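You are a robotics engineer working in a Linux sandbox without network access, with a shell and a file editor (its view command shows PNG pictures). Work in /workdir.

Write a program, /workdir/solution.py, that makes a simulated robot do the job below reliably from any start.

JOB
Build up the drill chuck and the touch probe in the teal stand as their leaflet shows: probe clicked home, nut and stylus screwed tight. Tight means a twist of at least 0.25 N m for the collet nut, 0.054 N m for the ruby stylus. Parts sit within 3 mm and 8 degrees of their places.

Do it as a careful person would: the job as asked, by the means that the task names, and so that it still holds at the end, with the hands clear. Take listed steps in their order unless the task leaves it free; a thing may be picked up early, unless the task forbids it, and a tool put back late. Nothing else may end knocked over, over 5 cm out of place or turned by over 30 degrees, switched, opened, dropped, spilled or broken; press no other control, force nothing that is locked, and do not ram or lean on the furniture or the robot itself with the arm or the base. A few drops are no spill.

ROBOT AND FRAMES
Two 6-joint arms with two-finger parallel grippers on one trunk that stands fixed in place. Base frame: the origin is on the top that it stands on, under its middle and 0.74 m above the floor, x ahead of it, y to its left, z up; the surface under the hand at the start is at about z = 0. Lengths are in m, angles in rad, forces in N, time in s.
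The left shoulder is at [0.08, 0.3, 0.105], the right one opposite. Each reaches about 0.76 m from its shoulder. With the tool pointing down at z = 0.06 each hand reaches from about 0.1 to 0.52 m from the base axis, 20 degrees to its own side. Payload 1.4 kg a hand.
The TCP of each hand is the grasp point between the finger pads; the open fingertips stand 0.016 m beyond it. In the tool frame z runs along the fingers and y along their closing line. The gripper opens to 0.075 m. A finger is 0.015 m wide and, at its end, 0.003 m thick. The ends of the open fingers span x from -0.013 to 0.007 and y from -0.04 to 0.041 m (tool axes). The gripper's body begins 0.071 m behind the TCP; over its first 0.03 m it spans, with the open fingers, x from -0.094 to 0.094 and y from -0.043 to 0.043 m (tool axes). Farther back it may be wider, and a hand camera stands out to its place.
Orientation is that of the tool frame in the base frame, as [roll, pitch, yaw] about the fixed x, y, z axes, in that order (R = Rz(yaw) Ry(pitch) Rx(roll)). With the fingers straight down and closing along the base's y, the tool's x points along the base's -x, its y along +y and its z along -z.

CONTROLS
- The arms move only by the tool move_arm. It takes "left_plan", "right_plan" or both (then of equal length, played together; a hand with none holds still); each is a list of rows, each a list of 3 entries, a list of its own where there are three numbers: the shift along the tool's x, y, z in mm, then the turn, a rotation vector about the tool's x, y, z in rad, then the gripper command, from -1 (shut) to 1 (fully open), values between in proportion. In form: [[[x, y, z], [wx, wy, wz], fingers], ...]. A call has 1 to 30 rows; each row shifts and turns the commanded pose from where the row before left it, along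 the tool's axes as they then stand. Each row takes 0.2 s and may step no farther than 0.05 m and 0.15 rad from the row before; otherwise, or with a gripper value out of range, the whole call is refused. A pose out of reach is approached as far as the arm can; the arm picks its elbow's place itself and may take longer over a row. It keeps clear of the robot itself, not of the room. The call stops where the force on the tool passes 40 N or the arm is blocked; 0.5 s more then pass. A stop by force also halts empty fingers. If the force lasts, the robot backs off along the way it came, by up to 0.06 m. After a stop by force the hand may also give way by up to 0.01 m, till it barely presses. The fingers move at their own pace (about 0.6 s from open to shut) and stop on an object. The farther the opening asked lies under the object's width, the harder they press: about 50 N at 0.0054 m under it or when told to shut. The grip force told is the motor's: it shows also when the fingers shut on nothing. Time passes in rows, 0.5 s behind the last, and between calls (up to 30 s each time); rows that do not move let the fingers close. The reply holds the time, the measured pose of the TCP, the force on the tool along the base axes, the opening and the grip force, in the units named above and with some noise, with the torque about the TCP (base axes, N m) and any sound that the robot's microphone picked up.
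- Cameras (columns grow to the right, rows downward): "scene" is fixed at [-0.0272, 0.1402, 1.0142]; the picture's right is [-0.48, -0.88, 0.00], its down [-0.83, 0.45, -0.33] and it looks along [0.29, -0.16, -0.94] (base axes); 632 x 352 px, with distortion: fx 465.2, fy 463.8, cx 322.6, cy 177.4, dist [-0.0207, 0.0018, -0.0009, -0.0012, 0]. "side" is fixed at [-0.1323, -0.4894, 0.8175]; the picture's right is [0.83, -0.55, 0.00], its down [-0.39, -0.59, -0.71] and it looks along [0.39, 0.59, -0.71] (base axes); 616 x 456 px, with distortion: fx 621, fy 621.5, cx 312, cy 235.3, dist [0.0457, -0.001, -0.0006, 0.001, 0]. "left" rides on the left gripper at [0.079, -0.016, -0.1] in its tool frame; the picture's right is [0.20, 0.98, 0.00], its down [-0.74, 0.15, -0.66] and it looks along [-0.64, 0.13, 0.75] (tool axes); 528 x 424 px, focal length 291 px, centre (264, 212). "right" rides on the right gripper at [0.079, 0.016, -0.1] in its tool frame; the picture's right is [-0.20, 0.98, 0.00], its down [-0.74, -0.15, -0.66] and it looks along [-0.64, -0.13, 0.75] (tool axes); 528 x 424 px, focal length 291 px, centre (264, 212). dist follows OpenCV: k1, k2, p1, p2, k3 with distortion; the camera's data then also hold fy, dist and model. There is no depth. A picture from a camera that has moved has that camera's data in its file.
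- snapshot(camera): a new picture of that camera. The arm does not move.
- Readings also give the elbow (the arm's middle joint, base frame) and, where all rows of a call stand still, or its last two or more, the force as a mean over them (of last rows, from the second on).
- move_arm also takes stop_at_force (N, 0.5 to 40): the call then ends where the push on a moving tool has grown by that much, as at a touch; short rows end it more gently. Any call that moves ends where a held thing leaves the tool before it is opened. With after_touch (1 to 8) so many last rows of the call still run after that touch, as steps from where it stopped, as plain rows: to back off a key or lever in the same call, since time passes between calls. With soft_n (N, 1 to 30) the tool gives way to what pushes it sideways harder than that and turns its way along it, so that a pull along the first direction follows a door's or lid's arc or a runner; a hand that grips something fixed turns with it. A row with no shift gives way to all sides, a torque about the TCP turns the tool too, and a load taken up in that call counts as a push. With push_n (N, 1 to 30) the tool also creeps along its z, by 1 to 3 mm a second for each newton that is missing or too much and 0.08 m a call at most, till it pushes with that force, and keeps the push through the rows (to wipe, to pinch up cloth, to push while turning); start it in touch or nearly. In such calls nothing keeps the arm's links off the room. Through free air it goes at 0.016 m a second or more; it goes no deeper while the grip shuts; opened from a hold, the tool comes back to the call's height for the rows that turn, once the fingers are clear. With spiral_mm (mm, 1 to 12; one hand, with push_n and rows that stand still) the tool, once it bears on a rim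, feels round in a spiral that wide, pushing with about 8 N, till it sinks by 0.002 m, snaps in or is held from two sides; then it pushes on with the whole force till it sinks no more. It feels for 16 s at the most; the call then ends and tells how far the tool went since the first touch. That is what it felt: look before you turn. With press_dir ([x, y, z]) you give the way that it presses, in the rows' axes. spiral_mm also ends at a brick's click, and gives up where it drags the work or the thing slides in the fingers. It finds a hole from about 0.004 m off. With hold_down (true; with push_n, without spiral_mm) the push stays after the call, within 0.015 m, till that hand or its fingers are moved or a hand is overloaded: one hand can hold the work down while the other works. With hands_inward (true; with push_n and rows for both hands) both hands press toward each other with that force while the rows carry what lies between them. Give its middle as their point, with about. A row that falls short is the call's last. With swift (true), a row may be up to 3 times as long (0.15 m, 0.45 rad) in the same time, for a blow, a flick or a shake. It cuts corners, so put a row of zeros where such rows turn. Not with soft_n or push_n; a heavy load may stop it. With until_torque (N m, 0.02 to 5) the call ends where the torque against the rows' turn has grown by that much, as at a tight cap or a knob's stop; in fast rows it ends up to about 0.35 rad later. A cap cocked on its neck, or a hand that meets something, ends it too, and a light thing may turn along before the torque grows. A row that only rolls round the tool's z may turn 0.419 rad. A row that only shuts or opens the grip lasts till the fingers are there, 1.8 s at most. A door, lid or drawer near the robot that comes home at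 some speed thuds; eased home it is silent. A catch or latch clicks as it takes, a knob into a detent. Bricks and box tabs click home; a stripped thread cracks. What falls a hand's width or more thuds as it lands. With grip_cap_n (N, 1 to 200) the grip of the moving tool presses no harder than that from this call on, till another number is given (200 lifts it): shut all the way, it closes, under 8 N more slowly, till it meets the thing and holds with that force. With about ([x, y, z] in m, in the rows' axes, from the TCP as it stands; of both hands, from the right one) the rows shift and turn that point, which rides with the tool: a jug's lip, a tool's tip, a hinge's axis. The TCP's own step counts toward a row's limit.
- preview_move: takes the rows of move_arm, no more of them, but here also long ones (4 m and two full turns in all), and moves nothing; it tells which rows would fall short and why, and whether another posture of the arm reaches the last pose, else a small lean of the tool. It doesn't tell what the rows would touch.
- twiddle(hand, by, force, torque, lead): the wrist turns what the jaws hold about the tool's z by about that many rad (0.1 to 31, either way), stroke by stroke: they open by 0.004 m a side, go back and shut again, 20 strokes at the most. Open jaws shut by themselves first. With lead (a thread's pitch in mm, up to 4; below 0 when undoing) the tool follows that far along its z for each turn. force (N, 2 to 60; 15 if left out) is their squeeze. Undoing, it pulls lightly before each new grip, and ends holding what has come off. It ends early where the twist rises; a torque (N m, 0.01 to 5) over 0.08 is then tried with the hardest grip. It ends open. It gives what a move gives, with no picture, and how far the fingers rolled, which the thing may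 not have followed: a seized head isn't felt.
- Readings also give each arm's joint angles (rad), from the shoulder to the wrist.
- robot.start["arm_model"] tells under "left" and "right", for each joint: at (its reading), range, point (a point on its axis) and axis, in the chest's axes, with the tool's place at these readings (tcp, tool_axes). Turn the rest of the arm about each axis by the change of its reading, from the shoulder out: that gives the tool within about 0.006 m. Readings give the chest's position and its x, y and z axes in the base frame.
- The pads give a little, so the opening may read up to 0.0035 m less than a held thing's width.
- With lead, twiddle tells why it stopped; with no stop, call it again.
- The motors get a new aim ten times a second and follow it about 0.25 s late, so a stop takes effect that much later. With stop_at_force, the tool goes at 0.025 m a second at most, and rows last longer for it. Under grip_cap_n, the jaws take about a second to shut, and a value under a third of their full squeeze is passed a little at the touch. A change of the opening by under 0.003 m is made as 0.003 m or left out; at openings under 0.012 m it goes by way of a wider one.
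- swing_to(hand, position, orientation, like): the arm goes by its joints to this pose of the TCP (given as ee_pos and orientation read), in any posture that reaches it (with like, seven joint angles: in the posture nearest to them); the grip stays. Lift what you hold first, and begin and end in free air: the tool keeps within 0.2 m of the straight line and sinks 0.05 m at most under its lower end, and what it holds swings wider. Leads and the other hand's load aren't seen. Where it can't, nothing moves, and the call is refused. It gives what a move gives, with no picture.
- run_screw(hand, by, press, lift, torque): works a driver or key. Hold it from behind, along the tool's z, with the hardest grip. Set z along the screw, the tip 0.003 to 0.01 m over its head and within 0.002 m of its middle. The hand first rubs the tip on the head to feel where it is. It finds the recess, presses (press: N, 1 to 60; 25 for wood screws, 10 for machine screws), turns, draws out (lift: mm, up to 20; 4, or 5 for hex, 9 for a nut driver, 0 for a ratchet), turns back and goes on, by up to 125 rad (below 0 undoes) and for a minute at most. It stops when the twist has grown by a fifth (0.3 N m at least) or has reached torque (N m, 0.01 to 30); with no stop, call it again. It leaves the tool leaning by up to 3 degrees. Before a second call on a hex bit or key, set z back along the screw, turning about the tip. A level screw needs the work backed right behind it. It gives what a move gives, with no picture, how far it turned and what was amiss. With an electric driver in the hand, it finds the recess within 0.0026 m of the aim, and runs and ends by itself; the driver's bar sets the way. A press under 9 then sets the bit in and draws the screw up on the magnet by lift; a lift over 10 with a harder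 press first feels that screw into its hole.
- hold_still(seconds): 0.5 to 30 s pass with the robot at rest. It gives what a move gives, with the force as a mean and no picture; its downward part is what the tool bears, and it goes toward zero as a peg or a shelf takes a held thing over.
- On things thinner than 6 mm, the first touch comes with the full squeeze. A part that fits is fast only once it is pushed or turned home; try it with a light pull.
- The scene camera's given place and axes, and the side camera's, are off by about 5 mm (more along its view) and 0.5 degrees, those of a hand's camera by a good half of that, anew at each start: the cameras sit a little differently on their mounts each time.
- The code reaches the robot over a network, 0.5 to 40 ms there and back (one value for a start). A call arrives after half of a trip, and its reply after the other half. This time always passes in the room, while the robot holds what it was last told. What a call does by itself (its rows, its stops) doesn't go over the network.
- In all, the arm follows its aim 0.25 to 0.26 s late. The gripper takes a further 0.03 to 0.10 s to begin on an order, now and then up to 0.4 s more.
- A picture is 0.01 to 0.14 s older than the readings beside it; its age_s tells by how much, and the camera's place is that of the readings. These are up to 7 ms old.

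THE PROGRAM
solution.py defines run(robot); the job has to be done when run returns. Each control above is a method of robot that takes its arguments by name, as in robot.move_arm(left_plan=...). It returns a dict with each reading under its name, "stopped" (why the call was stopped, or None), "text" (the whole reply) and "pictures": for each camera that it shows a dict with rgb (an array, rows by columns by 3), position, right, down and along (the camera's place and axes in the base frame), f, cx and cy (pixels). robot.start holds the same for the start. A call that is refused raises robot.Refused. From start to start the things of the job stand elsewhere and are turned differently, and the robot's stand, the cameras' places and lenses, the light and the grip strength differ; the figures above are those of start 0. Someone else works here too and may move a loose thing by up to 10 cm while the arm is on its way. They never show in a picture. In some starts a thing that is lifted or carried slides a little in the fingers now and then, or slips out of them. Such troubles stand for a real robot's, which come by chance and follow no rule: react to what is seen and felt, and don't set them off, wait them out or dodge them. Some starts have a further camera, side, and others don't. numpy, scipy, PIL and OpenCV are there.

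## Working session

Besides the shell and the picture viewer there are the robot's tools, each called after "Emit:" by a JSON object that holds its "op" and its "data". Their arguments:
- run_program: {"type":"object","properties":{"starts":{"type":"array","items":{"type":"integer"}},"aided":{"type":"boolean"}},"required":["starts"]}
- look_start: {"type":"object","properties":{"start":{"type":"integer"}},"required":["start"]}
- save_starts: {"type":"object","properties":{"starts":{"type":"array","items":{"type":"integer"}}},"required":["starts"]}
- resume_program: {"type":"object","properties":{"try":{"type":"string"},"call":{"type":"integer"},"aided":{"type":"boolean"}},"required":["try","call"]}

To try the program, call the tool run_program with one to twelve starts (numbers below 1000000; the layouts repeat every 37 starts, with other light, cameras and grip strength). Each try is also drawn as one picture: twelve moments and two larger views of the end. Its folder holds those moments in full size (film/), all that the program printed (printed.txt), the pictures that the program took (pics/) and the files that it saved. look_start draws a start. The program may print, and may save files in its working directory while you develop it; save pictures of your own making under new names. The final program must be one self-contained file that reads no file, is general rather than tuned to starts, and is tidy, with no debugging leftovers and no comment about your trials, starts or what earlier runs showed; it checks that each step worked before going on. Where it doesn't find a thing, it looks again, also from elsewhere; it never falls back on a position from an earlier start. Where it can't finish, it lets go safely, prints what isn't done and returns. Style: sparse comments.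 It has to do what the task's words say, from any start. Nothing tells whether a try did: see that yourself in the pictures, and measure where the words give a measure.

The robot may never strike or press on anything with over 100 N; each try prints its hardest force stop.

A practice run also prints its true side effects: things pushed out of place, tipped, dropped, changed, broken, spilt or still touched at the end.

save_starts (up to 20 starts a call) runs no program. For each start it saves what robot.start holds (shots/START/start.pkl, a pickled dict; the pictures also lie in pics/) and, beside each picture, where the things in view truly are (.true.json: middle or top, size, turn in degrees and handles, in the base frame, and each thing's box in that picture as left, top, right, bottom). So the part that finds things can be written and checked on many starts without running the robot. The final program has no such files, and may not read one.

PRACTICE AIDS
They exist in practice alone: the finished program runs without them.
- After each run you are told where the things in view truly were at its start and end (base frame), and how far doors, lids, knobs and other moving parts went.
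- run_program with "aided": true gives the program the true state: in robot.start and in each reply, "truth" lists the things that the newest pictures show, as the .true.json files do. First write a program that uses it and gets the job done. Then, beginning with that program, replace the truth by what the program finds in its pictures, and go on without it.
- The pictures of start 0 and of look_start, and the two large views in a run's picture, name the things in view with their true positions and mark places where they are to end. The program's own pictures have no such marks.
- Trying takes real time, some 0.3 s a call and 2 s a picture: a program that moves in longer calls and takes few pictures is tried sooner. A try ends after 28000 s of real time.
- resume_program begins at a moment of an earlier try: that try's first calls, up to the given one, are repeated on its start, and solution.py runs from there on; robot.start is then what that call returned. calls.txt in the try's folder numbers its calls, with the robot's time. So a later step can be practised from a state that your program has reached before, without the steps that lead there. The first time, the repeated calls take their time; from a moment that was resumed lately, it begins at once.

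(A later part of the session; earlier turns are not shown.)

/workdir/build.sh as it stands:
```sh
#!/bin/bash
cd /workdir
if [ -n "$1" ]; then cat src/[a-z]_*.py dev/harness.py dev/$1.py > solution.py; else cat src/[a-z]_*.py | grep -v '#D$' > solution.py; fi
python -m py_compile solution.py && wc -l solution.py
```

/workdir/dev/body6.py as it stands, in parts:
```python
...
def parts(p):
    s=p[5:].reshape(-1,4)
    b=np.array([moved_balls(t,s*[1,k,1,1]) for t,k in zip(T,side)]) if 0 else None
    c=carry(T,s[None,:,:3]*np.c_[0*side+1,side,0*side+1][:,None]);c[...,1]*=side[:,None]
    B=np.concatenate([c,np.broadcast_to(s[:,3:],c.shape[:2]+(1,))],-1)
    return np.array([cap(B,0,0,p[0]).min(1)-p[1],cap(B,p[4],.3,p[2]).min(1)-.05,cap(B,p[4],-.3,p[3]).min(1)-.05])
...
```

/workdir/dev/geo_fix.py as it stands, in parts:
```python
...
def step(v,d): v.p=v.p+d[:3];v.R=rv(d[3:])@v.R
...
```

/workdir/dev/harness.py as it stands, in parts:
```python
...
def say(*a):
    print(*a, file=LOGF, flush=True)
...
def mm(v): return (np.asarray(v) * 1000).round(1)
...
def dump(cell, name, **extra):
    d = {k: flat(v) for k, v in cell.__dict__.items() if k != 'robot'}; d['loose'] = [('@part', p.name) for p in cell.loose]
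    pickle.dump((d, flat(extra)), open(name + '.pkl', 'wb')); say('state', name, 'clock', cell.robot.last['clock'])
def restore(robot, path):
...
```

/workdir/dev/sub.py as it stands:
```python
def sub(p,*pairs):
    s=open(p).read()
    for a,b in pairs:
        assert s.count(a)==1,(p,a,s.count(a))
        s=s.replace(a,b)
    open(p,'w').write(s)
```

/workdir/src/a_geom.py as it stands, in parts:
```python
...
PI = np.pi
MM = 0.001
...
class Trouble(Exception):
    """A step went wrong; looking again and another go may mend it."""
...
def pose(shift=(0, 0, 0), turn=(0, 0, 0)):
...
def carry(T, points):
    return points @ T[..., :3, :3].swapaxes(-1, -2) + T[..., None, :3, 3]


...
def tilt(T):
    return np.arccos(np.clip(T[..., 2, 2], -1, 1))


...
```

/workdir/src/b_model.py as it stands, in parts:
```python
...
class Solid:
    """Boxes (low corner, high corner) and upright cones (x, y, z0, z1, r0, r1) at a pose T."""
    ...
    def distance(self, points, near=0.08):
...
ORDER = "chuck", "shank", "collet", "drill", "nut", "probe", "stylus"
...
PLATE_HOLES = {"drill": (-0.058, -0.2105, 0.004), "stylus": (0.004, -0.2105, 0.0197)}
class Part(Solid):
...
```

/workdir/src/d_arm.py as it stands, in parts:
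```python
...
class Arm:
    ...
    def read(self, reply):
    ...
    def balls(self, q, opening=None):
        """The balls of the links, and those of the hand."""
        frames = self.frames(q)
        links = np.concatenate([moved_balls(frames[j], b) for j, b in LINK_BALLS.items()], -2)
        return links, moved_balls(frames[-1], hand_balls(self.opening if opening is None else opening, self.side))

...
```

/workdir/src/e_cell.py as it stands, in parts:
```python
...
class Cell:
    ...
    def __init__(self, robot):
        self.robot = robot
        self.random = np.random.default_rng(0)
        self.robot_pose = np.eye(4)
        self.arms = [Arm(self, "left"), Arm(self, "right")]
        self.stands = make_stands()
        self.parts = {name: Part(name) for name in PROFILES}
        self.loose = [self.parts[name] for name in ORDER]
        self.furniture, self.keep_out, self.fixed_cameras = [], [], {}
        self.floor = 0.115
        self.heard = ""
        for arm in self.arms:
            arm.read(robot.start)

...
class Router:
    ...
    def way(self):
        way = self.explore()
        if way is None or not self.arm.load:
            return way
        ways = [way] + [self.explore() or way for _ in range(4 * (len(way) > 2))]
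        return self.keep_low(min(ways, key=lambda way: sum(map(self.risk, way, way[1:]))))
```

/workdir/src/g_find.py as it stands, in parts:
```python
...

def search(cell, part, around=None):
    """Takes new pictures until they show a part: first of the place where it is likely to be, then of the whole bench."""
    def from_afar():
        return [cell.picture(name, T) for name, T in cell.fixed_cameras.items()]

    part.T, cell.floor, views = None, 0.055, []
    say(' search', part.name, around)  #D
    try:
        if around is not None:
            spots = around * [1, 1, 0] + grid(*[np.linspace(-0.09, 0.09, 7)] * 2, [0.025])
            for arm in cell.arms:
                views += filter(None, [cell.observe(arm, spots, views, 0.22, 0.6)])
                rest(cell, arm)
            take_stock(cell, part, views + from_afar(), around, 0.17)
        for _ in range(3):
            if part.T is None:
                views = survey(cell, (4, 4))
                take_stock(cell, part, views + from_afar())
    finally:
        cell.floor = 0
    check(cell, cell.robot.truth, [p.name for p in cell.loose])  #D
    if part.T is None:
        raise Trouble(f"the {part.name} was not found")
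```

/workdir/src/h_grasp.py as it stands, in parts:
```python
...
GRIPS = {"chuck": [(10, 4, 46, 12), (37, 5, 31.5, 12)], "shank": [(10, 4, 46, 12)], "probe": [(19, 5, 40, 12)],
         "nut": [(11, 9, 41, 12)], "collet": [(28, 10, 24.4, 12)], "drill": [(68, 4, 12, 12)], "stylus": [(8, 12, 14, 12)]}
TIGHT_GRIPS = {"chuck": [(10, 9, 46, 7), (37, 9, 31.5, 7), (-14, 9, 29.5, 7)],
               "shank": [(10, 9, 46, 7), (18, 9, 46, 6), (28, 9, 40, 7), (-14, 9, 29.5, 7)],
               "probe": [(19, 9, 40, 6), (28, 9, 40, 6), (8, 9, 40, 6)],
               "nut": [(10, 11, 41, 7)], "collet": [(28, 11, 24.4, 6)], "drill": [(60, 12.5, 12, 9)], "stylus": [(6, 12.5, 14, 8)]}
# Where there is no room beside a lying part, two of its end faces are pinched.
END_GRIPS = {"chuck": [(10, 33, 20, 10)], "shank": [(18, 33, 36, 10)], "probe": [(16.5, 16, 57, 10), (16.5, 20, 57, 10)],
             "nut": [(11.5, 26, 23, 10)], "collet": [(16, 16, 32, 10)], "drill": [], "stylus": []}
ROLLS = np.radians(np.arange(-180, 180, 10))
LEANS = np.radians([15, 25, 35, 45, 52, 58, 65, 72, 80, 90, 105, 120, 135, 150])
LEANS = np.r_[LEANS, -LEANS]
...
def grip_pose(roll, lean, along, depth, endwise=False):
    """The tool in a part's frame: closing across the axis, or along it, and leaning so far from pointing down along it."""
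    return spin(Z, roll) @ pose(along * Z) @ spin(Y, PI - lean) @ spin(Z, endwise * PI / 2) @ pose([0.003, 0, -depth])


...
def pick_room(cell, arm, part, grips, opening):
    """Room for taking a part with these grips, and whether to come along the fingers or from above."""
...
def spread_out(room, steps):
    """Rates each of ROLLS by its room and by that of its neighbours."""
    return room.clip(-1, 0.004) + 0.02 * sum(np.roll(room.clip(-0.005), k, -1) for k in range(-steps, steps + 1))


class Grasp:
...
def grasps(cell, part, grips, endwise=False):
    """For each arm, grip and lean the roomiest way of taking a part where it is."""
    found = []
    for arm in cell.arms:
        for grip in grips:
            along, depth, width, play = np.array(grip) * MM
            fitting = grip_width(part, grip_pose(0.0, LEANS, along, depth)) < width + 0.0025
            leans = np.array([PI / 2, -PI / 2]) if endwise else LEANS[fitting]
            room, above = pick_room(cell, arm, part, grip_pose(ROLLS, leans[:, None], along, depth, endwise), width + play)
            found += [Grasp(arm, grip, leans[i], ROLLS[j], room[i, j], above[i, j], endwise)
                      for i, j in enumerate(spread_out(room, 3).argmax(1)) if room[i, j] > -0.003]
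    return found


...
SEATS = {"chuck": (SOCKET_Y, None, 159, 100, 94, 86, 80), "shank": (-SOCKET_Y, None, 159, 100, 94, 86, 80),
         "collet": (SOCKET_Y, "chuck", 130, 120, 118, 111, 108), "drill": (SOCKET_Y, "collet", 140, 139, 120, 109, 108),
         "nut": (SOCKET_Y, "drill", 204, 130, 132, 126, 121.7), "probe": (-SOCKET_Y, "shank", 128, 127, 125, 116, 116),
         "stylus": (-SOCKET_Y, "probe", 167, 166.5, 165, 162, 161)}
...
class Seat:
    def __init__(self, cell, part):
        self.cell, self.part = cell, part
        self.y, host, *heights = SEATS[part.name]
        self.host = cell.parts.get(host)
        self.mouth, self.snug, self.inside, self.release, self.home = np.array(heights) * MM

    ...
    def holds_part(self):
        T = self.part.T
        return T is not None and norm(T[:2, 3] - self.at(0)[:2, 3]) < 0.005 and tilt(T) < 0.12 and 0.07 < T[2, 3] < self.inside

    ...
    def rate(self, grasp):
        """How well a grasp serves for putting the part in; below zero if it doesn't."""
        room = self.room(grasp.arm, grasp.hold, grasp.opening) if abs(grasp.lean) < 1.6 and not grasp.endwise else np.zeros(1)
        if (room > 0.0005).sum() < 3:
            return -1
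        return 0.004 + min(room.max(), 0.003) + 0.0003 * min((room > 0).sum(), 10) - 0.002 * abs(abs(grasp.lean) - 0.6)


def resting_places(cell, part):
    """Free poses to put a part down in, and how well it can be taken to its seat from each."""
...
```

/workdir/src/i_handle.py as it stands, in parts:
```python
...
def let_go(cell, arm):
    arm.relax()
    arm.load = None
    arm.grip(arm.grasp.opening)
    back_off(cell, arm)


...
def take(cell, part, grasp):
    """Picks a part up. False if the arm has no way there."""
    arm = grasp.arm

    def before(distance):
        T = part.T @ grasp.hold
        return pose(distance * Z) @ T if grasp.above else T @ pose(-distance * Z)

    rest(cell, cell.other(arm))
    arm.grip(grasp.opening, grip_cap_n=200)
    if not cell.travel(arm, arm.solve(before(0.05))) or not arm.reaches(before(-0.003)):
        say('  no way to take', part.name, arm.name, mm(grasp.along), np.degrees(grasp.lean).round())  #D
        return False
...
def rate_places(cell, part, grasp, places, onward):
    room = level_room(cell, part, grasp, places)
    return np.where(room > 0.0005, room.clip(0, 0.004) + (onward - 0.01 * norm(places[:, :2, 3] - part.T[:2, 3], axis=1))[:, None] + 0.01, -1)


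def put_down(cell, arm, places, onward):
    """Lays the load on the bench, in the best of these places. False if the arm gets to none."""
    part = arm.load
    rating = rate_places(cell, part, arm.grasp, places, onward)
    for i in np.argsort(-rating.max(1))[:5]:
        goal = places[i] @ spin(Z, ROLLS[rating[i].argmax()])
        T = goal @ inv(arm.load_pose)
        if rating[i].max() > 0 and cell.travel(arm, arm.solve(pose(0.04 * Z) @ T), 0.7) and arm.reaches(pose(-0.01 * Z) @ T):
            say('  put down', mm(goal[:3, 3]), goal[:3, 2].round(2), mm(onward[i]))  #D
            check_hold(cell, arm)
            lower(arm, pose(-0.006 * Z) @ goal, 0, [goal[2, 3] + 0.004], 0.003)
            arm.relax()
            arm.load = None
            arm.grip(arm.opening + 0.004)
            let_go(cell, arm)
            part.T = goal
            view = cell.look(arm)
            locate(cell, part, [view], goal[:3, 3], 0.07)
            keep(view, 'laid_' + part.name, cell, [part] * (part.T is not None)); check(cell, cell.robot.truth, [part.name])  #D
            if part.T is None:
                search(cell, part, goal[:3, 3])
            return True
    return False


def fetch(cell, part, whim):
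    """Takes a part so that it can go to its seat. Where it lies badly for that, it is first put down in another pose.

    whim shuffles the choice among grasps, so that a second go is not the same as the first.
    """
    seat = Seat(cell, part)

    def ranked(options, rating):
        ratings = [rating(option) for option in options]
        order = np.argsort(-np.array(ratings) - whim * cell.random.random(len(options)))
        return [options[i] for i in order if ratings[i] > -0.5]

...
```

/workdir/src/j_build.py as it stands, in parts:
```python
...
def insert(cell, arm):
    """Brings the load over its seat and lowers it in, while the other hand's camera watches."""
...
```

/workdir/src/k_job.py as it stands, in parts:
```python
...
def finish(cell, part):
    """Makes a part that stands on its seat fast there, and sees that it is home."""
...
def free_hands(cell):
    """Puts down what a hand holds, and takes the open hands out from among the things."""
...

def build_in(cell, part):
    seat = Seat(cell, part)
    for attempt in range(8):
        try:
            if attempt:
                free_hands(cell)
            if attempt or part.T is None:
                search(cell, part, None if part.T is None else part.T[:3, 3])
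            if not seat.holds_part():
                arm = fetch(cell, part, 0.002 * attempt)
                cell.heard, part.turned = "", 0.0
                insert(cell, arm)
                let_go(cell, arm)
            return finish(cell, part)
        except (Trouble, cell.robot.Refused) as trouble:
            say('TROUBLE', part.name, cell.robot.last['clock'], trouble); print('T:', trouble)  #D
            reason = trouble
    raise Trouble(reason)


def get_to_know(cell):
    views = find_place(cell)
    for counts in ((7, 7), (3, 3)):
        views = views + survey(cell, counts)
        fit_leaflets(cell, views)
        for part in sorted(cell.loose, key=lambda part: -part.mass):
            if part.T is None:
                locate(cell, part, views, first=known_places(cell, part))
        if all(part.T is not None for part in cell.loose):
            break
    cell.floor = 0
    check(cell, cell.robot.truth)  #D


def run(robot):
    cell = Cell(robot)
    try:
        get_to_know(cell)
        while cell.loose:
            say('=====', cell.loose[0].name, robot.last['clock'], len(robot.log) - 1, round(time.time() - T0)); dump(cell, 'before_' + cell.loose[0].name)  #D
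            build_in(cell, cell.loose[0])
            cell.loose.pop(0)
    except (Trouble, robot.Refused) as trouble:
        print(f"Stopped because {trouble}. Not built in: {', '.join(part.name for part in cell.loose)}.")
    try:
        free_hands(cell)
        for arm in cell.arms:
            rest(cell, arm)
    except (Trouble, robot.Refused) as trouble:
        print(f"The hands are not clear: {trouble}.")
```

```bash
cd /workdir && python - <<'E'
exec(open('dev/sub.py').read())
sub('src/h_grasp.py',
('"probe": [(16.5, 16, 57, 10), (16.5, 20, 57, 10)],','"probe": [(16.5, 18.5, 57, 9)],'),
('''            leans = np.array([PI / 2, -PI / 2]) if endwise else LEANS[fitting]
            room, above = pick_room(cell, arm, part, grip_pose(ROLLS, leans[:, None], along, depth, endwise), width + play)
            found += [Grasp(arm, grip, leans[i], ROLLS[j], room[i, j], above[i, j], endwise)
                      for i, j in enumerate(spread_out(room, 3).argmax(1)) if room[i, j] > -0.003]
    return found
''','''            leans = np.repeat([PI / 2, -PI / 2], 3) if endwise else LEANS[fitting]
            rolls = ROLLS + np.arange(len(leans))[:, None] % 3 * (ROLLS[1] - ROLLS[0]) / 3
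            room, above = pick_room(cell, arm, part, grip_pose(rolls, leans[:, None], along, depth, endwise), width + play)
            found += [Grasp(arm, grip, leans[i], rolls[i, j], room[i, j], above[i, j], endwise)
                      for i, j in enumerate(spread_out(room, 3).argmax(1)) if room[i, j] > -0.003]
    return found


def most_room(picks):
    return max([grasp.room for grasp in picks], default=-1)


def ways_to_take(cell, part):
    picks, lying = grasps(cell, part, GRIPS[part.name]), np.sin(tilt(part.T)) > 0.5
    if lying if part.name in PLATE_HOLES else most_room(picks) < 0.0015:
        picks += grasps(cell, part, TIGHT_GRIPS[part.name])
    if lying and most_room(picks) < 0.0005:
        picks += grasps(cell, part, END_GRIPS[part.name], True)
    return picks
'''),
('''        self.host = cell.parts.get(host)
''','''        self.host = cell.parts[host] if host and cell.parts[host] not in cell.loose else None
'''))
s=open('src/i_handle.py').read()
s=s[:s.index('def fetch(')]+'''def ranked(cell, options, rating):
    """The options that serve, best first. The whim shuffles them, so that a second go is not the same as the first."""
    ratings = np.array([rating(option) for option in options])
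    return [options[i] for i in np.argsort(-ratings - cell.whim * cell.random.random(len(options))) if ratings[i] > -0.5]


def lay_open(cell, part, picks, places, onward):
    """Moves a part to a place that it can be taken to its seat from. False if the hands can't get at it."""
    def ease(grasp):
        return 4 * min(grasp.room, 0.004) - 0.15 * abs(grasp.along - part.centre[0, 2])

    for grasp in ranked(cell, ranked(cell, picks, ease)[:10], lambda g: ease(g) + rate_places(cell, part, g, places, onward).max())[:4]:
        if take(cell, part, grasp):
            if not put_down(cell, grasp.arm, places, onward):
                raise Trouble(f"there is no place to put the {part.name}")
            return True
    return False


def make_room(cell, part):
    """Moves the loose part that is nearest to this one out of the way."""
    others = [other for other in cell.loose if other is not part and other.T is not None and other.name not in PLATE_HOLES]
    apart = {other: part.distance(carry(other.T, other.balls[:, :3])).min() - other.r.max() for other in others}
    return any(lay_open(cell, other, ways_to_take(cell, other), *resting_places(cell, other))
               for other in sorted(others, key=apart.get) if apart[other] < 0.05)


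def fetch(cell, part):
    """Takes a part so that it can go to its seat. Where it lies badly for that, it is first put down in another pose."""
    seat = Seat(cell, part)
    for _ in range(4):
        picks = ways_to_take(cell, part)
        direct = [grasp for grasp in picks if grasp.room > 0.0005 and grasp.along > 0]
        for grasp in ranked(cell, direct, lambda g: seat.rate(g) + 2 * min(g.room, 0.004))[:4]:
            if take(cell, part, grasp):
                return grasp.arm
        if not lay_open(cell, part, picks, *resting_places(cell, part)) and not make_room(cell, part):
            break
    raise Trouble(f"the hands can't get at the {part.name}")


def rescue(cell, part):
    """Moves a part into the open now, if the parts that are built in before it would hem it in."""
    built, usual = [Part(other.name) for other in cell.loose[:cell.loose.index(part)]], cell.keep_out
    for ghost in built:
        ghost.T = pose([0, SEATS[ghost.name][0], SEATS[ghost.name][-1] * MM])
    picks, cell.keep_out = ways_to_take(cell, part), usual + built
    hemmed_in = most_room(ways_to_take(cell, part)) < min(0, most_room(picks) - 0.001)
    places = hemmed_in and resting_places(cell, part)
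    cell.keep_out = usual
    if hemmed_in:
        say('rescue', part.name, mm(most_room(picks)))  #D
        lay_open(cell, part, picks, *places)
'''
open('src/i_handle.py','w').write(s)
sub('src/e_cell.py',('''        self.heard = ""
''','''        self.heard = ""
        self.whim = 0.0
'''))
sub('src/k_job.py',('''        try:
            if attempt:
                free_hands(cell)
            if attempt or part.T is None:
                search(cell, part, None if part.T is None else part.T[:3, 3])
            if not seat.holds_part():
                arm = fetch(cell, part, 0.002 * attempt)
''','''        cell.whim = 0.002 * attempt
        try:
            if attempt:
                free_hands(cell)
            if attempt or part.T is None:
                search(cell, part, None if part.T is None else part.T[:3, 3])
            for later in cell.loose[1:] if part.name == ORDER[0] and attempt < 3 else ():
                if later.T is not None:
                    rescue(cell, later)
            if not seat.holds_part():
                arm = fetch(cell, part)
'''))
E
cat dev/harness.py | head -80
```

```text
# ---- dev harness
import pickle, time, os, sys, traceback
np.set_printoptions(precision=4, suppress=True, linewidth=200)
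LOGF = open('dev.txt', 'w')
def say(*a):
    print(*a, file=LOGF, flush=True)
KEPT = [0]
def mm(v): return (np.asarray(v) * 1000).round(1)
class Log:
    def __init__(s, robot):
        s.r = robot; s.log = [('start', {}, robot.start)]; s.start = robot.start; s.Refused = robot.Refused; s.truth = {}; s.note(robot.start); s.n = 0
    def note(s, r):
        for t in r.get('truth') or []: s.truth[t['name']] = t
    def __getattr__(s, n):
        def f(**k):
            r = getattr(s.r, n)(**k); s.log.append((n, k, r)); s.note(r); s.last = r if 'clock' in r else s.__dict__.get('last')
            return r
        return f
    def save(s):
        out = []
        for n, k, r in s.log:
            r = dict(r); r['pictures'] = {a: dict(b) for a, b in dict(r.get('pictures', {})).items()}; out.append((n, k, r))
        pickle.dump(out, open('log.pkl', 'wb'))
def flat(o):
    if isinstance(o, (Cell,)): return ('@cell',)
    if isinstance(o, (View, Solid, Arm)): return ('@', type(o).__name__, {k: (('@part', v.name) if k == 'load' and v else ('@grasp', {a: b for a, b in v.__dict__.items() if a != 'arm'}) if k == 'grasp' and v else flat(v)) for k, v in o.__dict__.items() if k not in ('image', 'maps')})
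    if isinstance(o, list): return [flat(x) for x in o]
    if isinstance(o, dict): return {k: flat(x) for k, x in o.items()}
    return o
def unflat(o, cell):
    if isinstance(o, tuple) and len(o) and isinstance(o[0], str):
        if o[0] == '@cell': return cell
        if o[0] == '@part': return cell.parts[o[1]]
        if o[0] == '@grasp':
            x = object.__new__(Grasp); x.__dict__.update(o[1]); return x
        if o[0] == '@':
            x = object.__new__(globals()[o[1]]); x.__dict__.update({k: unflat(v, cell) for k, v in o[2].items()})
            if o[1] == 'View': x.maps = {}; x.image = cv2.GaussianBlur(x.rgb.astype(np.float32), (0, 0), 0.6)
            return x
    if isinstance(o, list): return [unflat(x, cell) for x in o]
    if isinstance(o, dict): return {k: unflat(x, cell) for k, x in o.items()}
    return o
def dump(cell, name, **extra):
    d = {k: flat(v) for k, v in cell.__dict__.items() if k != 'robot'}; d['loose'] = [('@part', p.name) for p in cell.loose]
    pickle.dump((d, flat(extra)), open(name + '.pkl', 'wb')); say('state', name, 'clock', cell.robot.last['clock'])
def restore(robot, path):
    d, extra = pickle.load(open(path, 'rb')); cell = object.__new__(Cell); cell.robot = robot
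    cell.parts = unflat(d.pop('parts'), cell)
    for k, v in d.items(): setattr(cell, k, unflat(v, cell))
    for a in cell.arms:
        for k, v in dict(helping=False, grasp=None, command=a.aim, bearing=1., push=np.zeros(6)).items(): a.__dict__.setdefault(k, v)
    for a in cell.arms:
        if a.grasp: a.grasp.arm = a
    cell.__dict__.setdefault('loose', [cell.parts[n] for n in ORDER])
    if not cell.__dict__.get('fixed_cameras'): cell.fixed_cameras = {}
    for n, p in cell.parts.items(): p.__dict__.update({k: v for k, v in Part(n).__dict__.items() if k != 'T'})
    return cell, unflat(extra, cell)
TRUE = {'chuck': 'collet chuck', 'shank': 'probe shank', 'probe': 'touch probe', 'collet': 'gold collet', 'drill': 'twist drill', 'nut': 'collet nut', 'stylus': 'ruby stylus'}
def check(cell, truth, only=None, o=None):
    d = truth.get('twist drill')
    if not truth: return
    o = cell.__dict__.setdefault('_o', None) if o is None else o
    if o is None: o = cell._o = np.array([.257, d['centre'][1] + .2105, 0])
    for n, p in cell.parts.items():
        t = truth.get(TRUE[n])
        if t and (only is None or n in only): say('   ', n, 'true', mm(t['centre'] - o), t['tilt'], t['yaw'], 'mine-true', None if p.T is None else (mm(carry(p.T, np.array([p.middle * Z]))[0] - t['centre'] + o), round(np.degrees(tilt(p.T)))))
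def keep(view, name, cell=None, parts=()):
    im = cv2.resize((255 * (view.rgb[..., ::-1] / 255) ** .8).astype(np.uint8), None, fx=2, fy=2, interpolation=cv2.INTER_CUBIC)
    for p in parts:
        for x, y in view.project(view.edges_of(p, cell.solids())[:, :3]): cv2.circle(im, (int((2 * x + .5) * 16), int((2 * y + .5) * 16)), 12, (0, 0, 255), -1, cv2.LINE_AA, 4)
    KEPT[0] += 1; cv2.imwrite('%03d_%s.jpg' % (KEPT[0], name), im)
def resume(robot, path):
    r = Log(robot); cell, ex = restore(r, '/workdir/runs/' + path + '.pkl'); r.last = robot.start
    return r, cell, ex
def st(arm,n,T=None):
    say(n,'tcp',mm(arm.tool[:3,3]),*(() if T is None else ('miss',mm(gap(arm.tool,T)))),'lag',mm(arm.aim-arm.q),mm(gap(chain(arm.q)[-1],chain(arm.aim)[-1])[:3]),'F',arm.force.round(1),'open',mm(arm.opening))
T0=time.time()
```

```bash
cd /workdir && python - <<'E'
exec(open('dev/sub.py').read())
s=open('src/k_job.py').read()
a=s.index('def build_in(');b=s.index('def get_to_know(')
s=s[:a]+'''def build_in(cell, part):
    if not Seat(cell, part).holds_part():
        arm = fetch(cell, part)
        cell.heard, part.turned = "", 0.0
        insert(cell, arm)
        let_go(cell, arm)
    finish(cell, part)


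def persist(cell, step, part, attempts):
    """Tries a step until it works, and looks anew after each trouble. Returns the last trouble if it never works."""
    for attempt in range(attempts):
        cell.whim = 0.002 * attempt
        try:
            if attempt or any(arm.load for arm in cell.arms):
                free_hands(cell)
            handled, cell.handled = cell.handled, None
            if attempt and handled not in (None, part):
                search(cell, handled)
            if attempt or part.T is None:
                search(cell, part)
            return step(cell, part)
        except (Trouble, cell.robot.Refused) as trouble:
            say('TROUBLE', part.name, cell.robot.last['clock'], trouble); print('T:', trouble)  #D
            reason = trouble
    return reason


'''+s[b:]
open('src/k_job.py','w').write(s)
sub('src/k_job.py',('''        while cell.loose:
''','''        dump(cell, 'before_rescue')  #D
        for part in cell.loose[1:]:
            if part.T is not None:
                persist(cell, rescue, part, 3)
        while cell.loose:
'''),('''            build_in(cell, cell.loose[0])
''','''            if trouble := persist(cell, build_in, cell.loose[0], 8):
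                raise trouble
'''))
sub('src/e_cell.py',('''        self.whim = 0.0
''','''        self.whim, self.handled = 0.0, None
'''))
sub('src/g_find.py',('''def search(cell, part, around=None):
    """Takes new pictures until they show a part: first of the place where it is likely to be, then of the whole bench."""''',
'''def search(cell, part):
    """Takes new pictures until they show a part: first of the place where it was last, then of the whole bench."""'''),
('''    part.T, cell.floor, views = None, 0.055, []
''','''    around = None if part.T is None else part.T[:3, 3]
    part.T, cell.floor, views = None, 0.055, []
'''))
sub('src/i_handle.py',('''                search(cell, part, goal[:3, 3])''','''                part.T = goal
                search(cell, part)'''),
('''    arm = grasp.arm

    def before''','''    arm, cell.handled = grasp.arm, part

    def before'''))
sub('dev/harness.py',("d['loose'] = [('@part', p.name) for p in cell.loose]","d['loose'] = [('@part', p.name) for p in cell.loose]; d['handled'] = None"),
("    cell.__dict__.setdefault('loose',","    cell.__dict__.setdefault('whim', 0.); cell.__dict__.setdefault('handled', None)\n    cell.__dict__.setdefault('loose',"))
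E
cat > dev/t16.py <<'E'
exec(open('/workdir/dev/lib.py').read())
def lay_open(cell,part,picks,places,onward):
    print('   lay_open',part.name,len(picks),mm(most_room(picks)),len(places),mm(onward.max()),[mm(rate_places(cell,part,g,places,onward).max()) for g in picks[:6]])
for run in sys.argv[1:]:
    cell,ex=restore(None,f'/workdir/runs/{run}/before_chuck.pkl');t0=time.time()
    cell.keep_out=[Solid(cones=[(0, 0, 560, 900, 170, 170), *[(60, y, 0, 100, 62, 62) for y in (-300, 300)]], T=cell.robot_pose)]
    print(run,[(p.name,mm(most_room(ways_to_take(cell,p)))) for p in cell.loose],round(time.time()-t0,1))
    for p in cell.loose[1:]: rescue(cell,p)
    print(round(time.time()-t0,1))
E
python dev/t16.py 033_start16 033_start29 033_start9 033_start28 033_start33 030_start20 030_start13
```

```text
033_start16 [('chuck', np.float64(1.5)), ('shank', np.float64(6.0)), ('collet', np.float64(2.9)), ('drill', np.float64(6.0)), ('nut', np.float64(4.5)), ('probe', np.float64(4.3)), ('stylus', np.float64(4.7))] 1.9
14.7
033_start29 [('chuck', np.float64(5.8)), ('shank', np.float64(6.0)), ('collet', np.float64(6.0)), ('drill', np.float64(6.0)), ('nut', np.float64(4.5)), ('probe', np.float64(-0.2)), ('stylus', np.float64(4.8))] 3.6
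rescue probe -0.2
   lay_open probe 3 -0.2 290 17.2 [np.float64(29.2), np.float64(29.2), np.float64(27.9)]
21.8
033_start9 [('chuck', np.float64(6.0)), ('shank', np.float64(4.0)), ('collet', np.float64(6.0)), ('drill', np.float64(6.0)), ('nut', np.float64(4.5)), ('probe', np.float64(-1.0)), ('stylus', np.float64(5.3))] 3.6
18.4
033_start28 [('chuck', np.float64(1.4)), ('shank', np.float64(2.2)), ('collet', np.float64(6.0)), ('drill', np.float64(6.0)), ('nut', np.float64(4.6)), ('probe', np.float64(0.6)), ('stylus', np.float64(4.6))] 4.4
18.6
033_start33 [('chuck', np.float64(6.0)), ('shank', np.float64(2.2)), ('collet', np.float64(6.0)), ('drill', np.float64(6.0)), ('nut', np.float64(4.2)), ('probe', np.float64(5.8)), ('stylus', np.float64(4.9))] 2.9
16.7
030_start20 [('chuck', np.float64(3.0)), ('shank', np.float64(3.5)), ('collet', np.float64(6.0)), ('drill', np.float64(6.0)), ('nut', np.float64(4.6)), ('probe', np.float64(4.1)), ('stylus', np.float64(4.9))] 4.0
19.7
030_start13 [('chuck', np.float64(2.3)), ('shank', np.float64(6.0)), ('collet', np.float64(3.0)), ('drill', np.float64(6.0)), ('nut', np.float64(4.6)), ('probe', np.float64(6.0)), ('stylus', np.float64(4.8))] 2.9
16.3
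```

```bash
cd /workdir && python - <<'E'
exec(open('dev/sub.py').read())
sub('src/i_handle.py',('''    picks, cell.keep_out = ways_to_take(cell, part), usual + built
    hemmed_in = most_room(ways_to_take(cell, part)) < min(0, most_room(picks) - 0.001)
    places = hemmed_in and resting_places(cell, part)
    cell.keep_out = usual
    if hemmed_in:
''','''    cell.keep_out = usual + built
    room_then = most_room(ways_to_take(cell, part))
    places = room_then < 0 and resting_places(cell, part)
    cell.keep_out = usual
    if places and most_room(picks := ways_to_take(cell, part)) > room_then + 0.001:
'''))
E
./build.sh x0
```

```text
2102 solution.py
```

Emit:
{"op": "run_program", "data": {"starts": [16,29,1,2,6,21,34,35], "aided": true}}

```text
start 16: the program ran to its end; ended at 1536 s after 1045 calls; force stops 0; side effects: none; picture: runs/036_start16/film.png
truly, at the start (base frame, m): collet chuck middle [0.229, 0.485, 0.023], turned -75.0 degrees; gold collet middle [0.116, 0.153, 0.016], turned 53.0 degrees; twist drill middle [0.199, 0.16, 0.052], turned -90.0 degrees; probe shank middle [0.123, 0.509, 0.02], turned 106.0 degrees; collet nut middle [0.261, 0.218, 0.032], turned -90.0 degrees; touch probe middle [0.373, 0.298, 0.02], turned 6.0 degrees; ruby stylus middle [0.261, 0.16, 0.047], turned -90.0 degrees; aluminium billet middle [0.301, -0.36, 0.018], turned 2.0 degrees; leaflet middle [0.514, -0.18, 0.133], turned -90.0 degrees; leaflet middle [0.529, 0.415, 0.133], turned -91.0 degrees; sliding jaw middle [0.21, -0.422, 0.011], turned 92.0 degrees; brass wedge middle [0.303, 0.081, 0.016], turned -87.0 degrees; sliding jaw middle [0.21, 0.062, 0.011], turned -92.0 degrees; aluminium billet middle [0.301, 0.0,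 0.018], turned -2.0 degrees; fixed jaw middle [0.21, -0.002, 0.011], turned -92.0 degrees
truly, at the end (base frame, m): collet chuck middle [0.257, 0.417, 0.071], turned -92.0 degrees; gold collet middle [0.257, 0.417, 0.124], turned 113.0 degrees; twist drill middle [0.257, 0.417, 0.156], turned -71.0 degrees; probe shank middle [0.257, 0.323, 0.064], turned -91.0 degrees; collet nut middle [0.257, 0.417, 0.133], turned -125.0 degrees; touch probe middle [0.257, 0.323, 0.132], turned -141.0 degrees; ruby stylus middle [0.257, 0.323, 0.187], turned 82.0 degrees; sliding jaw middle [0.21, -0.422, 0.011], turned 92.0 degrees; fixed jaw middle [0.21, -0.358, 0.011], turned 92.0 degrees; aluminium billet middle [0.301, -0.36, 0.018], turned 2.0 degrees; sliding jaw middle [0.21, 0.062, 0.011], turned -92.0 degrees; brass wedge middle [0.303, 0.081, 0.016], turned -87.0 degrees; fixed jaw middle [0.21, -0.002, 0.011], turned -92.0 degrees; aluminium billet middle [0.301, 0.0, 0.018], turned -2.0 degrees; leaflet middle [0.514, -0.18, 0.133], turned -90.0 degrees

start 29: the program ran to its end; ended at 1554 s after 1081 calls; force stops 0; side effects: none; picture: runs/036_start29/film.png
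truly, at the start (base frame, m): collet chuck middle [0.144, 0.006, 0.022], turned 177.0 degrees; gold collet middle [0.344, 0.17, 0.016], turned -68.0 degrees; twist drill middle [0.199, -0.14, 0.052], turned -90.0 degrees; probe shank middle [0.162, 0.175, 0.02], turned -135.0 degrees; collet nut middle [0.256, -0.094, 0.032], turned -84.0 degrees; touch probe middle [0.258, 0.192, 0.02], turned 83.0 degrees; ruby stylus middle [0.261, -0.14, 0.047], turned -90.0 degrees; aluminium billet middle [0.301, -0.3, 0.018], turned -2.0 degrees; brass wedge middle [0.303, -0.219, 0.016], turned -87.0 degrees; leaflet middle [0.514, -0.48, 0.133], turned -90.0 degrees; fixed jaw middle [0.21, -0.302, 0.011], turned -92.0 degrees; leaflet middle [0.502, 0.178, 0.133], turned -82.0 degrees; sliding jaw middle [0.21, -0.238, 0.011], turned -92.0 degrees; aluminium billet middle [0.301, -0.66, 0.018], turned 2.0 degrees; fixed jaw middle [0.21, -0.658, 0.011], turned 92.0 degrees
truly, at the end (base frame, m): collet chuck middle [0.257, 0.117, 0.071], turned -92.0 degrees; gold collet middle [0.257, 0.117, 0.124], turned -64.0 degrees; twist drill middle [0.257, 0.117, 0.156], turned -90.0 degrees; probe shank middle [0.257, 0.023, 0.064], turned 88.0 degrees; collet nut middle [0.257, 0.117, 0.133], turned -89.0 degrees; touch probe middle [0.257, 0.023, 0.132], turned 156.0 degrees; ruby stylus middle [0.257, 0.023, 0.187], turned -136.0 degrees; fixed jaw middle [0.21, -0.302, 0.011], turned -92.0 degrees; aluminium billet middle [0.301, -0.3, 0.018], turned -2.0 degrees; sliding jaw middle [0.21, -0.238, 0.011], turned -92.0 degrees; brass wedge middle [0.303, -0.219, 0.016], turned -87.0 degrees; fixed jaw middle [0.21, -0.658, 0.011], turned 92.0 degrees; leaflet middle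 [0.514, -0.48, 0.133], turned -90.0 degrees; aluminium billet middle [0.301, -0.66, 0.018], turned 2.0 degrees; sliding jaw middle [0.21, -0.722, 0.011], turned 92.0 degrees; leaflet middle [0.502, 0.178, 0.133], turned -82.0 degrees

start 1: the program ran to its end; ended at 1599 s after 1078 calls; force stops 0; side effects: none; picture: runs/036_start1/film.png
truly, at the start (base frame, m): collet chuck middle [0.334, 0.361, 0.022], turned -171.0 degrees; gold collet middle [0.126, -0.058, 0.016], turned 114.0 degrees; twist drill middle [0.199, -0.14, 0.052], turned -90.0 degrees; probe shank middle [0.331, 0.089, 0.02], turned -50.0 degrees; collet nut middle [0.269, -0.089, 0.032], turned -97.0 degrees; touch probe middle [0.368, 0.198, 0.02], turned 58.0 degrees; ruby stylus middle [0.261, -0.14, 0.047], turned -90.0 degrees; aluminium billet middle [0.301, -0.3, 0.018], turned -2.0 degrees; brass wedge middle [0.303, -0.219, 0.016], turned -87.0 degrees; leaflet middle [0.514, -0.48, 0.133], turned -90.0 degrees; fixed jaw middle [0.21, -0.302, 0.011], turned -92.0 degrees; sliding jaw middle [0.21, -0.238, 0.011], turned -92.0 degrees; leaflet middle [0.528, 0.075, 0.133], turned -91.0 degrees; aluminium billet middle [0.301, -0.66, 0.018], turned 2.0 degrees; fixed jaw middle [0.21, -0.658, 0.011], turned 92.0 degrees
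truly, at the end (base frame, m): collet chuck middle [0.257, 0.117, 0.071], turned 88.0 degrees; twist drill middle [0.257, 0.117, 0.156], turned -61.0 degrees; probe shank middle [0.257, 0.023, 0.064], turned -92.0 degrees; collet nut middle [0.257, 0.117, 0.133], turned -119.0 degrees; touch probe middle [0.257, 0.023, 0.132], turned 85.0 degrees; ruby stylus middle [0.257, 0.023, 0.187], turned -129.0 degrees; fixed jaw middle [0.21, -0.302, 0.011], turned -92.0 degrees; aluminium billet middle [0.301, -0.3, 0.018], turned -2.0 degrees; sliding jaw middle [0.21, -0.238, 0.011], turned -92.0 degrees; brass wedge middle [0.303, -0.219, 0.016], turned -87.0 degrees; fixed jaw middle [0.21, -0.658, 0.011], turned 92.0 degrees; leaflet middle [0.514, -0.48, 0.133], turned -90.0 degrees; aluminium billet middle [0.301, -0.66, 0.018], turned 2.0 degrees; sliding jaw middle [0.21, -0.722, 0.011], turned 92.0 degrees
T: the chuck isn't where it was
T: the chuck slipped out of the fingers

start 2: the program ran to its end; ended at 1513 s after 1039 calls; force stops 0; side effects: none; picture: runs/036_start2/film.png
truly, at the start (base frame, m): collet chuck middle [0.368, 0.175, 0.021], turned -38.0 degrees; gold collet middle [0.112, -0.121, 0.016], turned -25.0 degrees; twist drill middle [0.199, -0.14, 0.052], turned -90.0 degrees; probe shank middle [0.363, 0.075, 0.02], turned 86.0 degrees; collet nut middle [0.265, -0.083, 0.032], turned -80.0 degrees; touch probe middle [0.172, 0.144, 0.02], turned 100.0 degrees; ruby stylus middle [0.261, -0.14, 0.047], turned -90.0 degrees; aluminium billet middle [0.301, -0.3, 0.018], turned -2.0 degrees; brass wedge middle [0.303, -0.219, 0.016], turned -87.0 degrees; fixed jaw middle [0.21, -0.302, 0.011], turned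 -92.0 degrees; leaflet middle [0.514, -0.48, 0.133], turned -90.0 degrees; sliding jaw middle [0.21, -0.238, 0.011], turned -92.0 degrees; leaflet middle [0.507, 0.095, 0.133], turned -96.0 degrees; aluminium billet middle [0.301, -0.66, 0.018], turned 2.0 degrees; fixed jaw middle [0.21, -0.658, 0.011], turned 92.0 degrees
truly, at the end (base frame, m): collet chuck middle [0.257, 0.117, 0.071], turned -92.0 degrees; gold collet middle [0.257, 0.117, 0.124], turned 33.0 degrees; twist drill middle [0.257, 0.117, 0.156], turned -80.0 degrees; probe shank middle [0.257, 0.023, 0.064], turned -92.0 degrees; collet nut middle [0.257, 0.117, 0.133], turned -116.0 degrees; touch probe middle [0.257, 0.023, 0.132], turned 103.0 degrees; ruby stylus middle [0.257, 0.023, 0.187], turned -18.0 degrees; fixed jaw middle [0.21, -0.302, 0.011], turned -92.0 degrees; aluminium billet middle [0.301, -0.3, 0.018], turned -2.0 degrees; sliding jaw middle [0.21, -0.238, 0.011], turned -92.0 degrees; fixed jaw middle [0.21, -0.658, 0.011], turned 92.0 degrees; brass wedge middle [0.303, -0.219, 0.016], turned -87.0 degrees; leaflet middle [0.514, -0.48, 0.133], turned -90.0 degrees; aluminium billet middle [0.301, -0.66, 0.018], turned 2.0 degrees; sliding jaw middle [0.21, -0.722, 0.011], turned 92.0 degrees

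start 6: the program ran to its end; ended at 1496 s after 993 calls; force stops 0; side effects: none; picture: runs/036_start6/film.png
truly, at the start (base frame, m): collet chuck middle [0.33, 0.241, 0.022], turned -109.0 degrees; gold collet middle [0.137, 0.099, 0.016], turned -46.0 degrees; twist drill middle [0.199, -0.04, 0.052], turned -90.0 degrees; probe shank middle [0.342, 0.121, 0.02], turned -105.0 degrees; collet nut middle [0.275, 0.009, 0.032], turned -85.0 degrees; touch probe middle [0.058, 0.109, 0.02], turned -150.0 degrees; ruby stylus middle [0.261, -0.04, 0.047], turned -90.0 degrees; leaflet middle [0.514, -0.38, 0.133], turned -90.0 degrees; aluminium billet middle [0.301, -0.2, 0.018], turned -2.0 degrees; leaflet middle [0.517, 0.16, 0.133], turned -90.0 degrees; brass wedge middle [0.303, -0.119, 0.016], turned -87.0 degrees; fixed jaw middle [0.21, -0.202, 0.011], turned -92.0 degrees; sliding jaw middle [0.21, -0.138, 0.011], turned -92.0 degrees
truly, at the end (base frame, m): collet chuck middle [0.257, 0.217, 0.071], turned -92.0 degrees; gold collet middle [0.257, 0.217, 0.124], turned -9.0 degrees; twist drill middle [0.257, 0.217, 0.156], turned -40.0 degrees; probe shank middle [0.257, 0.123, 0.064], turned 88.0 degrees; collet nut middle [0.257, 0.217, 0.133], turned -83.0 degrees; touch probe middle [0.257, 0.123, 0.132], turned 93.0 degrees; ruby stylus middle [0.257, 0.123, 0.187], turned -142.0 degrees; aluminium billet middle [0.301, -0.56, 0.018], turned 2.0 degrees; sliding jaw middle [0.21, -0.622, 0.011], turned 92.0 degrees; fixed jaw middle [0.21, -0.202, 0.011], turned -92.0 degrees; leaflet middle [0.514, -0.38, 0.133], turned -90.0 degrees; aluminium billet middle [0.301, -0.2, 0.018], turned -2.0 degrees; sliding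 jaw middle [0.21, -0.138, 0.011], turned -92.0 degrees; brass wedge middle [0.303, -0.119, 0.016], turned -87.0 degrees; leaflet middle [0.517, 0.16, 0.133], turned -90.0 degrees

start 21: the program ran to its end; ended at 1500 s after 1000 calls; force stops 0; side effects: none; picture: runs/036_start21/film.png
truly, at the start (base frame, m): collet chuck middle [0.333, 0.178, 0.022], turned 159.0 degrees; gold collet middle [0.053, 0.101, 0.016], turned -83.0 degrees; twist drill middle [0.199, -0.14, 0.052], turned -90.0 degrees; probe shank middle [0.176, 0.047, 0.02], turned -91.0 degrees; collet nut middle [0.251, -0.093, 0.032], turned -84.0 degrees; touch probe middle [0.026, -0.114, 0.02], turned 154.0 degrees; ruby stylus middle [0.261, -0.14, 0.047], turned -90.0 degrees; aluminium billet middle [0.301, -0.3, 0.018], turned -2.0 degrees; brass wedge middle [0.303, -0.219, 0.016], turned -87.0 degrees; leaflet middle [0.514, -0.48, 0.133], turned -90.0 degrees; fixed jaw middle [0.21, -0.302, 0.011], turned -92.0 degrees; sliding jaw middle [0.21, -0.238, 0.011], turned -92.0 degrees; leaflet middle [0.522, 0.073, 0.133], turned -90.0 degrees; aluminium billet middle [0.301, -0.66, 0.018], turned 2.0 degrees; fixed jaw middle [0.21, -0.658, 0.011], turned 92.0 degrees
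truly, at the end (base frame, m): collet chuck middle [0.257, 0.117, 0.071], turned -92.0 degrees; twist drill middle [0.257, 0.117, 0.156], turned -60.0 degrees; probe shank middle [0.257, 0.023, 0.064], turned -92.0 degrees; collet nut middle [0.257, 0.117, 0.133], turned -99.0 degrees; touch probe middle [0.257, 0.023, 0.132], turned 60.0 degrees; ruby stylus middle [0.257, 0.023, 0.187], turned -133.0 degrees; fixed jaw middle [0.21, -0.302, 0.011], turned -92.0 degrees; aluminium billet middle [0.301, -0.3, 0.018], turned -2.0 degrees; sliding jaw middle [0.21, -0.238, 0.011], turned -92.0 degrees; brass wedge middle [0.303, -0.219, 0.016], turned -87.0 degrees; fixed jaw middle [0.21, -0.658, 0.011], turned 92.0 degrees; leaflet middle [0.514, -0.48, 0.133], turned -90.0 degrees; aluminium billet middle [0.301, -0.66, 0.018], turned 2.0 degrees; sliding jaw middle [0.21, -0.722, 0.011], turned 92.0 degrees
T: the probe isn't where it was

start 34: the program ran to its end; ended at 1342 s after 762 calls; force stops 0; side effects: none; picture: runs/036_start34/film.png
truly, at the start (base frame, m): collet chuck middle [0.234, 0.408, 0.019], turned -6.0 degrees; gold collet middle [0.141, 0.178, 0.016], turned -124.0 degrees; twist drill middle [0.199, -0.04, 0.052], turned -90.0 degrees; probe shank middle [0.361, 0.089, 0.02], turned 116.0 degrees; collet nut middle [0.261, 0.019, 0.032], turned -92.0 degrees; touch probe middle [0.099, 0.136, 0.02], turned -17.0 degrees; ruby stylus middle [0.261, -0.04, 0.047], turned -90.0 degrees; leaflet middle [0.514, -0.38, 0.133], turned -90.0 degrees; leaflet middle [0.514, 0.17, 0.133], turned -90.0 degrees; aluminium billet middle [0.301, -0.2, 0.018], turned -2.0 degrees; brass wedge middle [0.303, -0.119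, 0.016], turned -87.0 degrees; fixed jaw middle [0.21, -0.202, 0.011], turned -92.0 degrees; sliding jaw middle [0.21, -0.138, 0.011], turned -92.0 degrees; aluminium billet middle [0.301, -0.56, 0.018], turned 2.0 degrees; fixed jaw middle [0.21, -0.558, 0.011], turned 92.0 degrees; sliding jaw middle [0.21, -0.622, 0.011], turned 92.0 degrees
truly, at the end (base frame, m): collet chuck middle [0.257, 0.217, 0.071], turned -91.0 degrees; gold collet middle [0.257, 0.217, 0.124], turned -115.0 degrees; twist drill middle [0.256, 0.217, 0.156], turned -50.0 degrees; probe shank middle [0.257, 0.123, 0.064], turned -92.0 degrees; collet nut middle [0.252, 0.067, 0.018], turned -118.0 degrees; touch probe middle [0.099, 0.136, 0.02], turned -17.0 degrees; ruby stylus middle [0.261, -0.04, 0.047], turned -90.0 degrees; fixed jaw middle [0.21, -0.558, 0.011], turned 92.0 degrees; aluminium billet middle [0.301, -0.56, 0.018], turned 2.0 degrees; sliding jaw middle [0.21, -0.622, 0.011], turned 92.0 degrees; fixed jaw middle [0.21, -0.202, 0.011], turned -92.0 degrees; leaflet middle [0.514, -0.38, 0.133], turned -90.0 degrees; aluminium billet middle [0.301, -0.2, 0.018], turned -2.0 degrees; sliding jaw middle [0.21, -0.138, 0.011], turned -92.0 degrees; brass wedge middle [0.303, -0.119, 0.016], turned -87.0 degrees; leaflet middle [0.514, 0.17, 0.133], turned -90.0 degrees
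T: the nut isn't where it was
T: the nut slipped out of the fingers
T: the hands can't get at the nut
T: the nut isn't where it was
T: the hands can't get at the nut
T: the hands can't get at the nut
T: the hands can't get at the nut
T: the hands can't get at the nut
Stopped because the hands can't get at the nut. Not built in: nut, probe, stylus.

start 35: the program ran to its end; ended at 1445 s after 1020 calls; force stops 1, the hardest at 40 N; side effects: none; picture: runs/036_start35/film.png
truly, at the start (base frame, m): collet chuck middle [0.312, 0.181, 0.022], turned 9.0 degrees; gold collet middle [0.045, -0.09, 0.016], turned 113.0 degrees; twist drill middle [0.199, -0.14, 0.052], turned -90.0 degrees; probe shank middle [0.325, 0.004, 0.02], turned 49.0 degrees; collet nut middle [0.263, -0.09, 0.032], turned -86.0 degrees; touch probe middle [0.186, 0.029, 0.02], turned -47.0 degrees; ruby stylus middle [0.261, -0.14, 0.047], turned -90.0 degrees; aluminium billet middle [0.301, -0.3, 0.018], turned -2.0 degrees; brass wedge middle [0.303, -0.219, 0.016], turned -87.0 degrees; leaflet middle [0.514, -0.48, 0.133], turned -90.0 degrees; fixed jaw middle [0.21, -0.302, 0.011], turned -92.0 degrees; sliding jaw middle [0.21, -0.238, 0.011], turned -92.0 degrees; leaflet middle [0.508, -0.011, 0.133], turned -92.0 degrees; aluminium billet middle [0.301, -0.66, 0.018], turned 2.0 degrees; fixed jaw middle [0.21, -0.658, 0.011], turned 92.0 degrees
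truly, at the end (base frame, m): collet chuck middle [0.257, 0.117, 0.071], turned -92.0 degrees; gold collet middle [0.257, 0.117, 0.124], turned -161.0 degrees; twist drill middle [0.257, 0.117, 0.156], turned -88.0 degrees; probe shank middle [0.257, 0.023, 0.064], turned -92.0 degrees; collet nut middle [0.257, 0.117, 0.133], turned -99.0 degrees; touch probe middle [0.257, 0.023, 0.132], turned 89.0 degrees; ruby stylus middle [0.257, 0.023, 0.187], turned -153.0 degrees; fixed jaw middle [0.21, -0.302, 0.011], turned -92.0 degrees; aluminium billet middle [0.301, -0.3, 0.018], turned -2.0 degrees; sliding jaw middle [0.21, -0.238, 0.011], turned -92.0 degrees; brass wedge middle [0.303, -0.219, 0.016], turned -87.0 degrees; fixed jaw middle [0.21, -0.658, 0.011], turned 92.0 degrees; leaflet middle [0.514, -0.48, 0.133], turned -90.0 degrees; aluminium billet middle [0.301, -0.66, 0.018], turned 2.0 degrees; sliding jaw middle [0.21, -0.722, 0.011], turned 92.0 degrees
```

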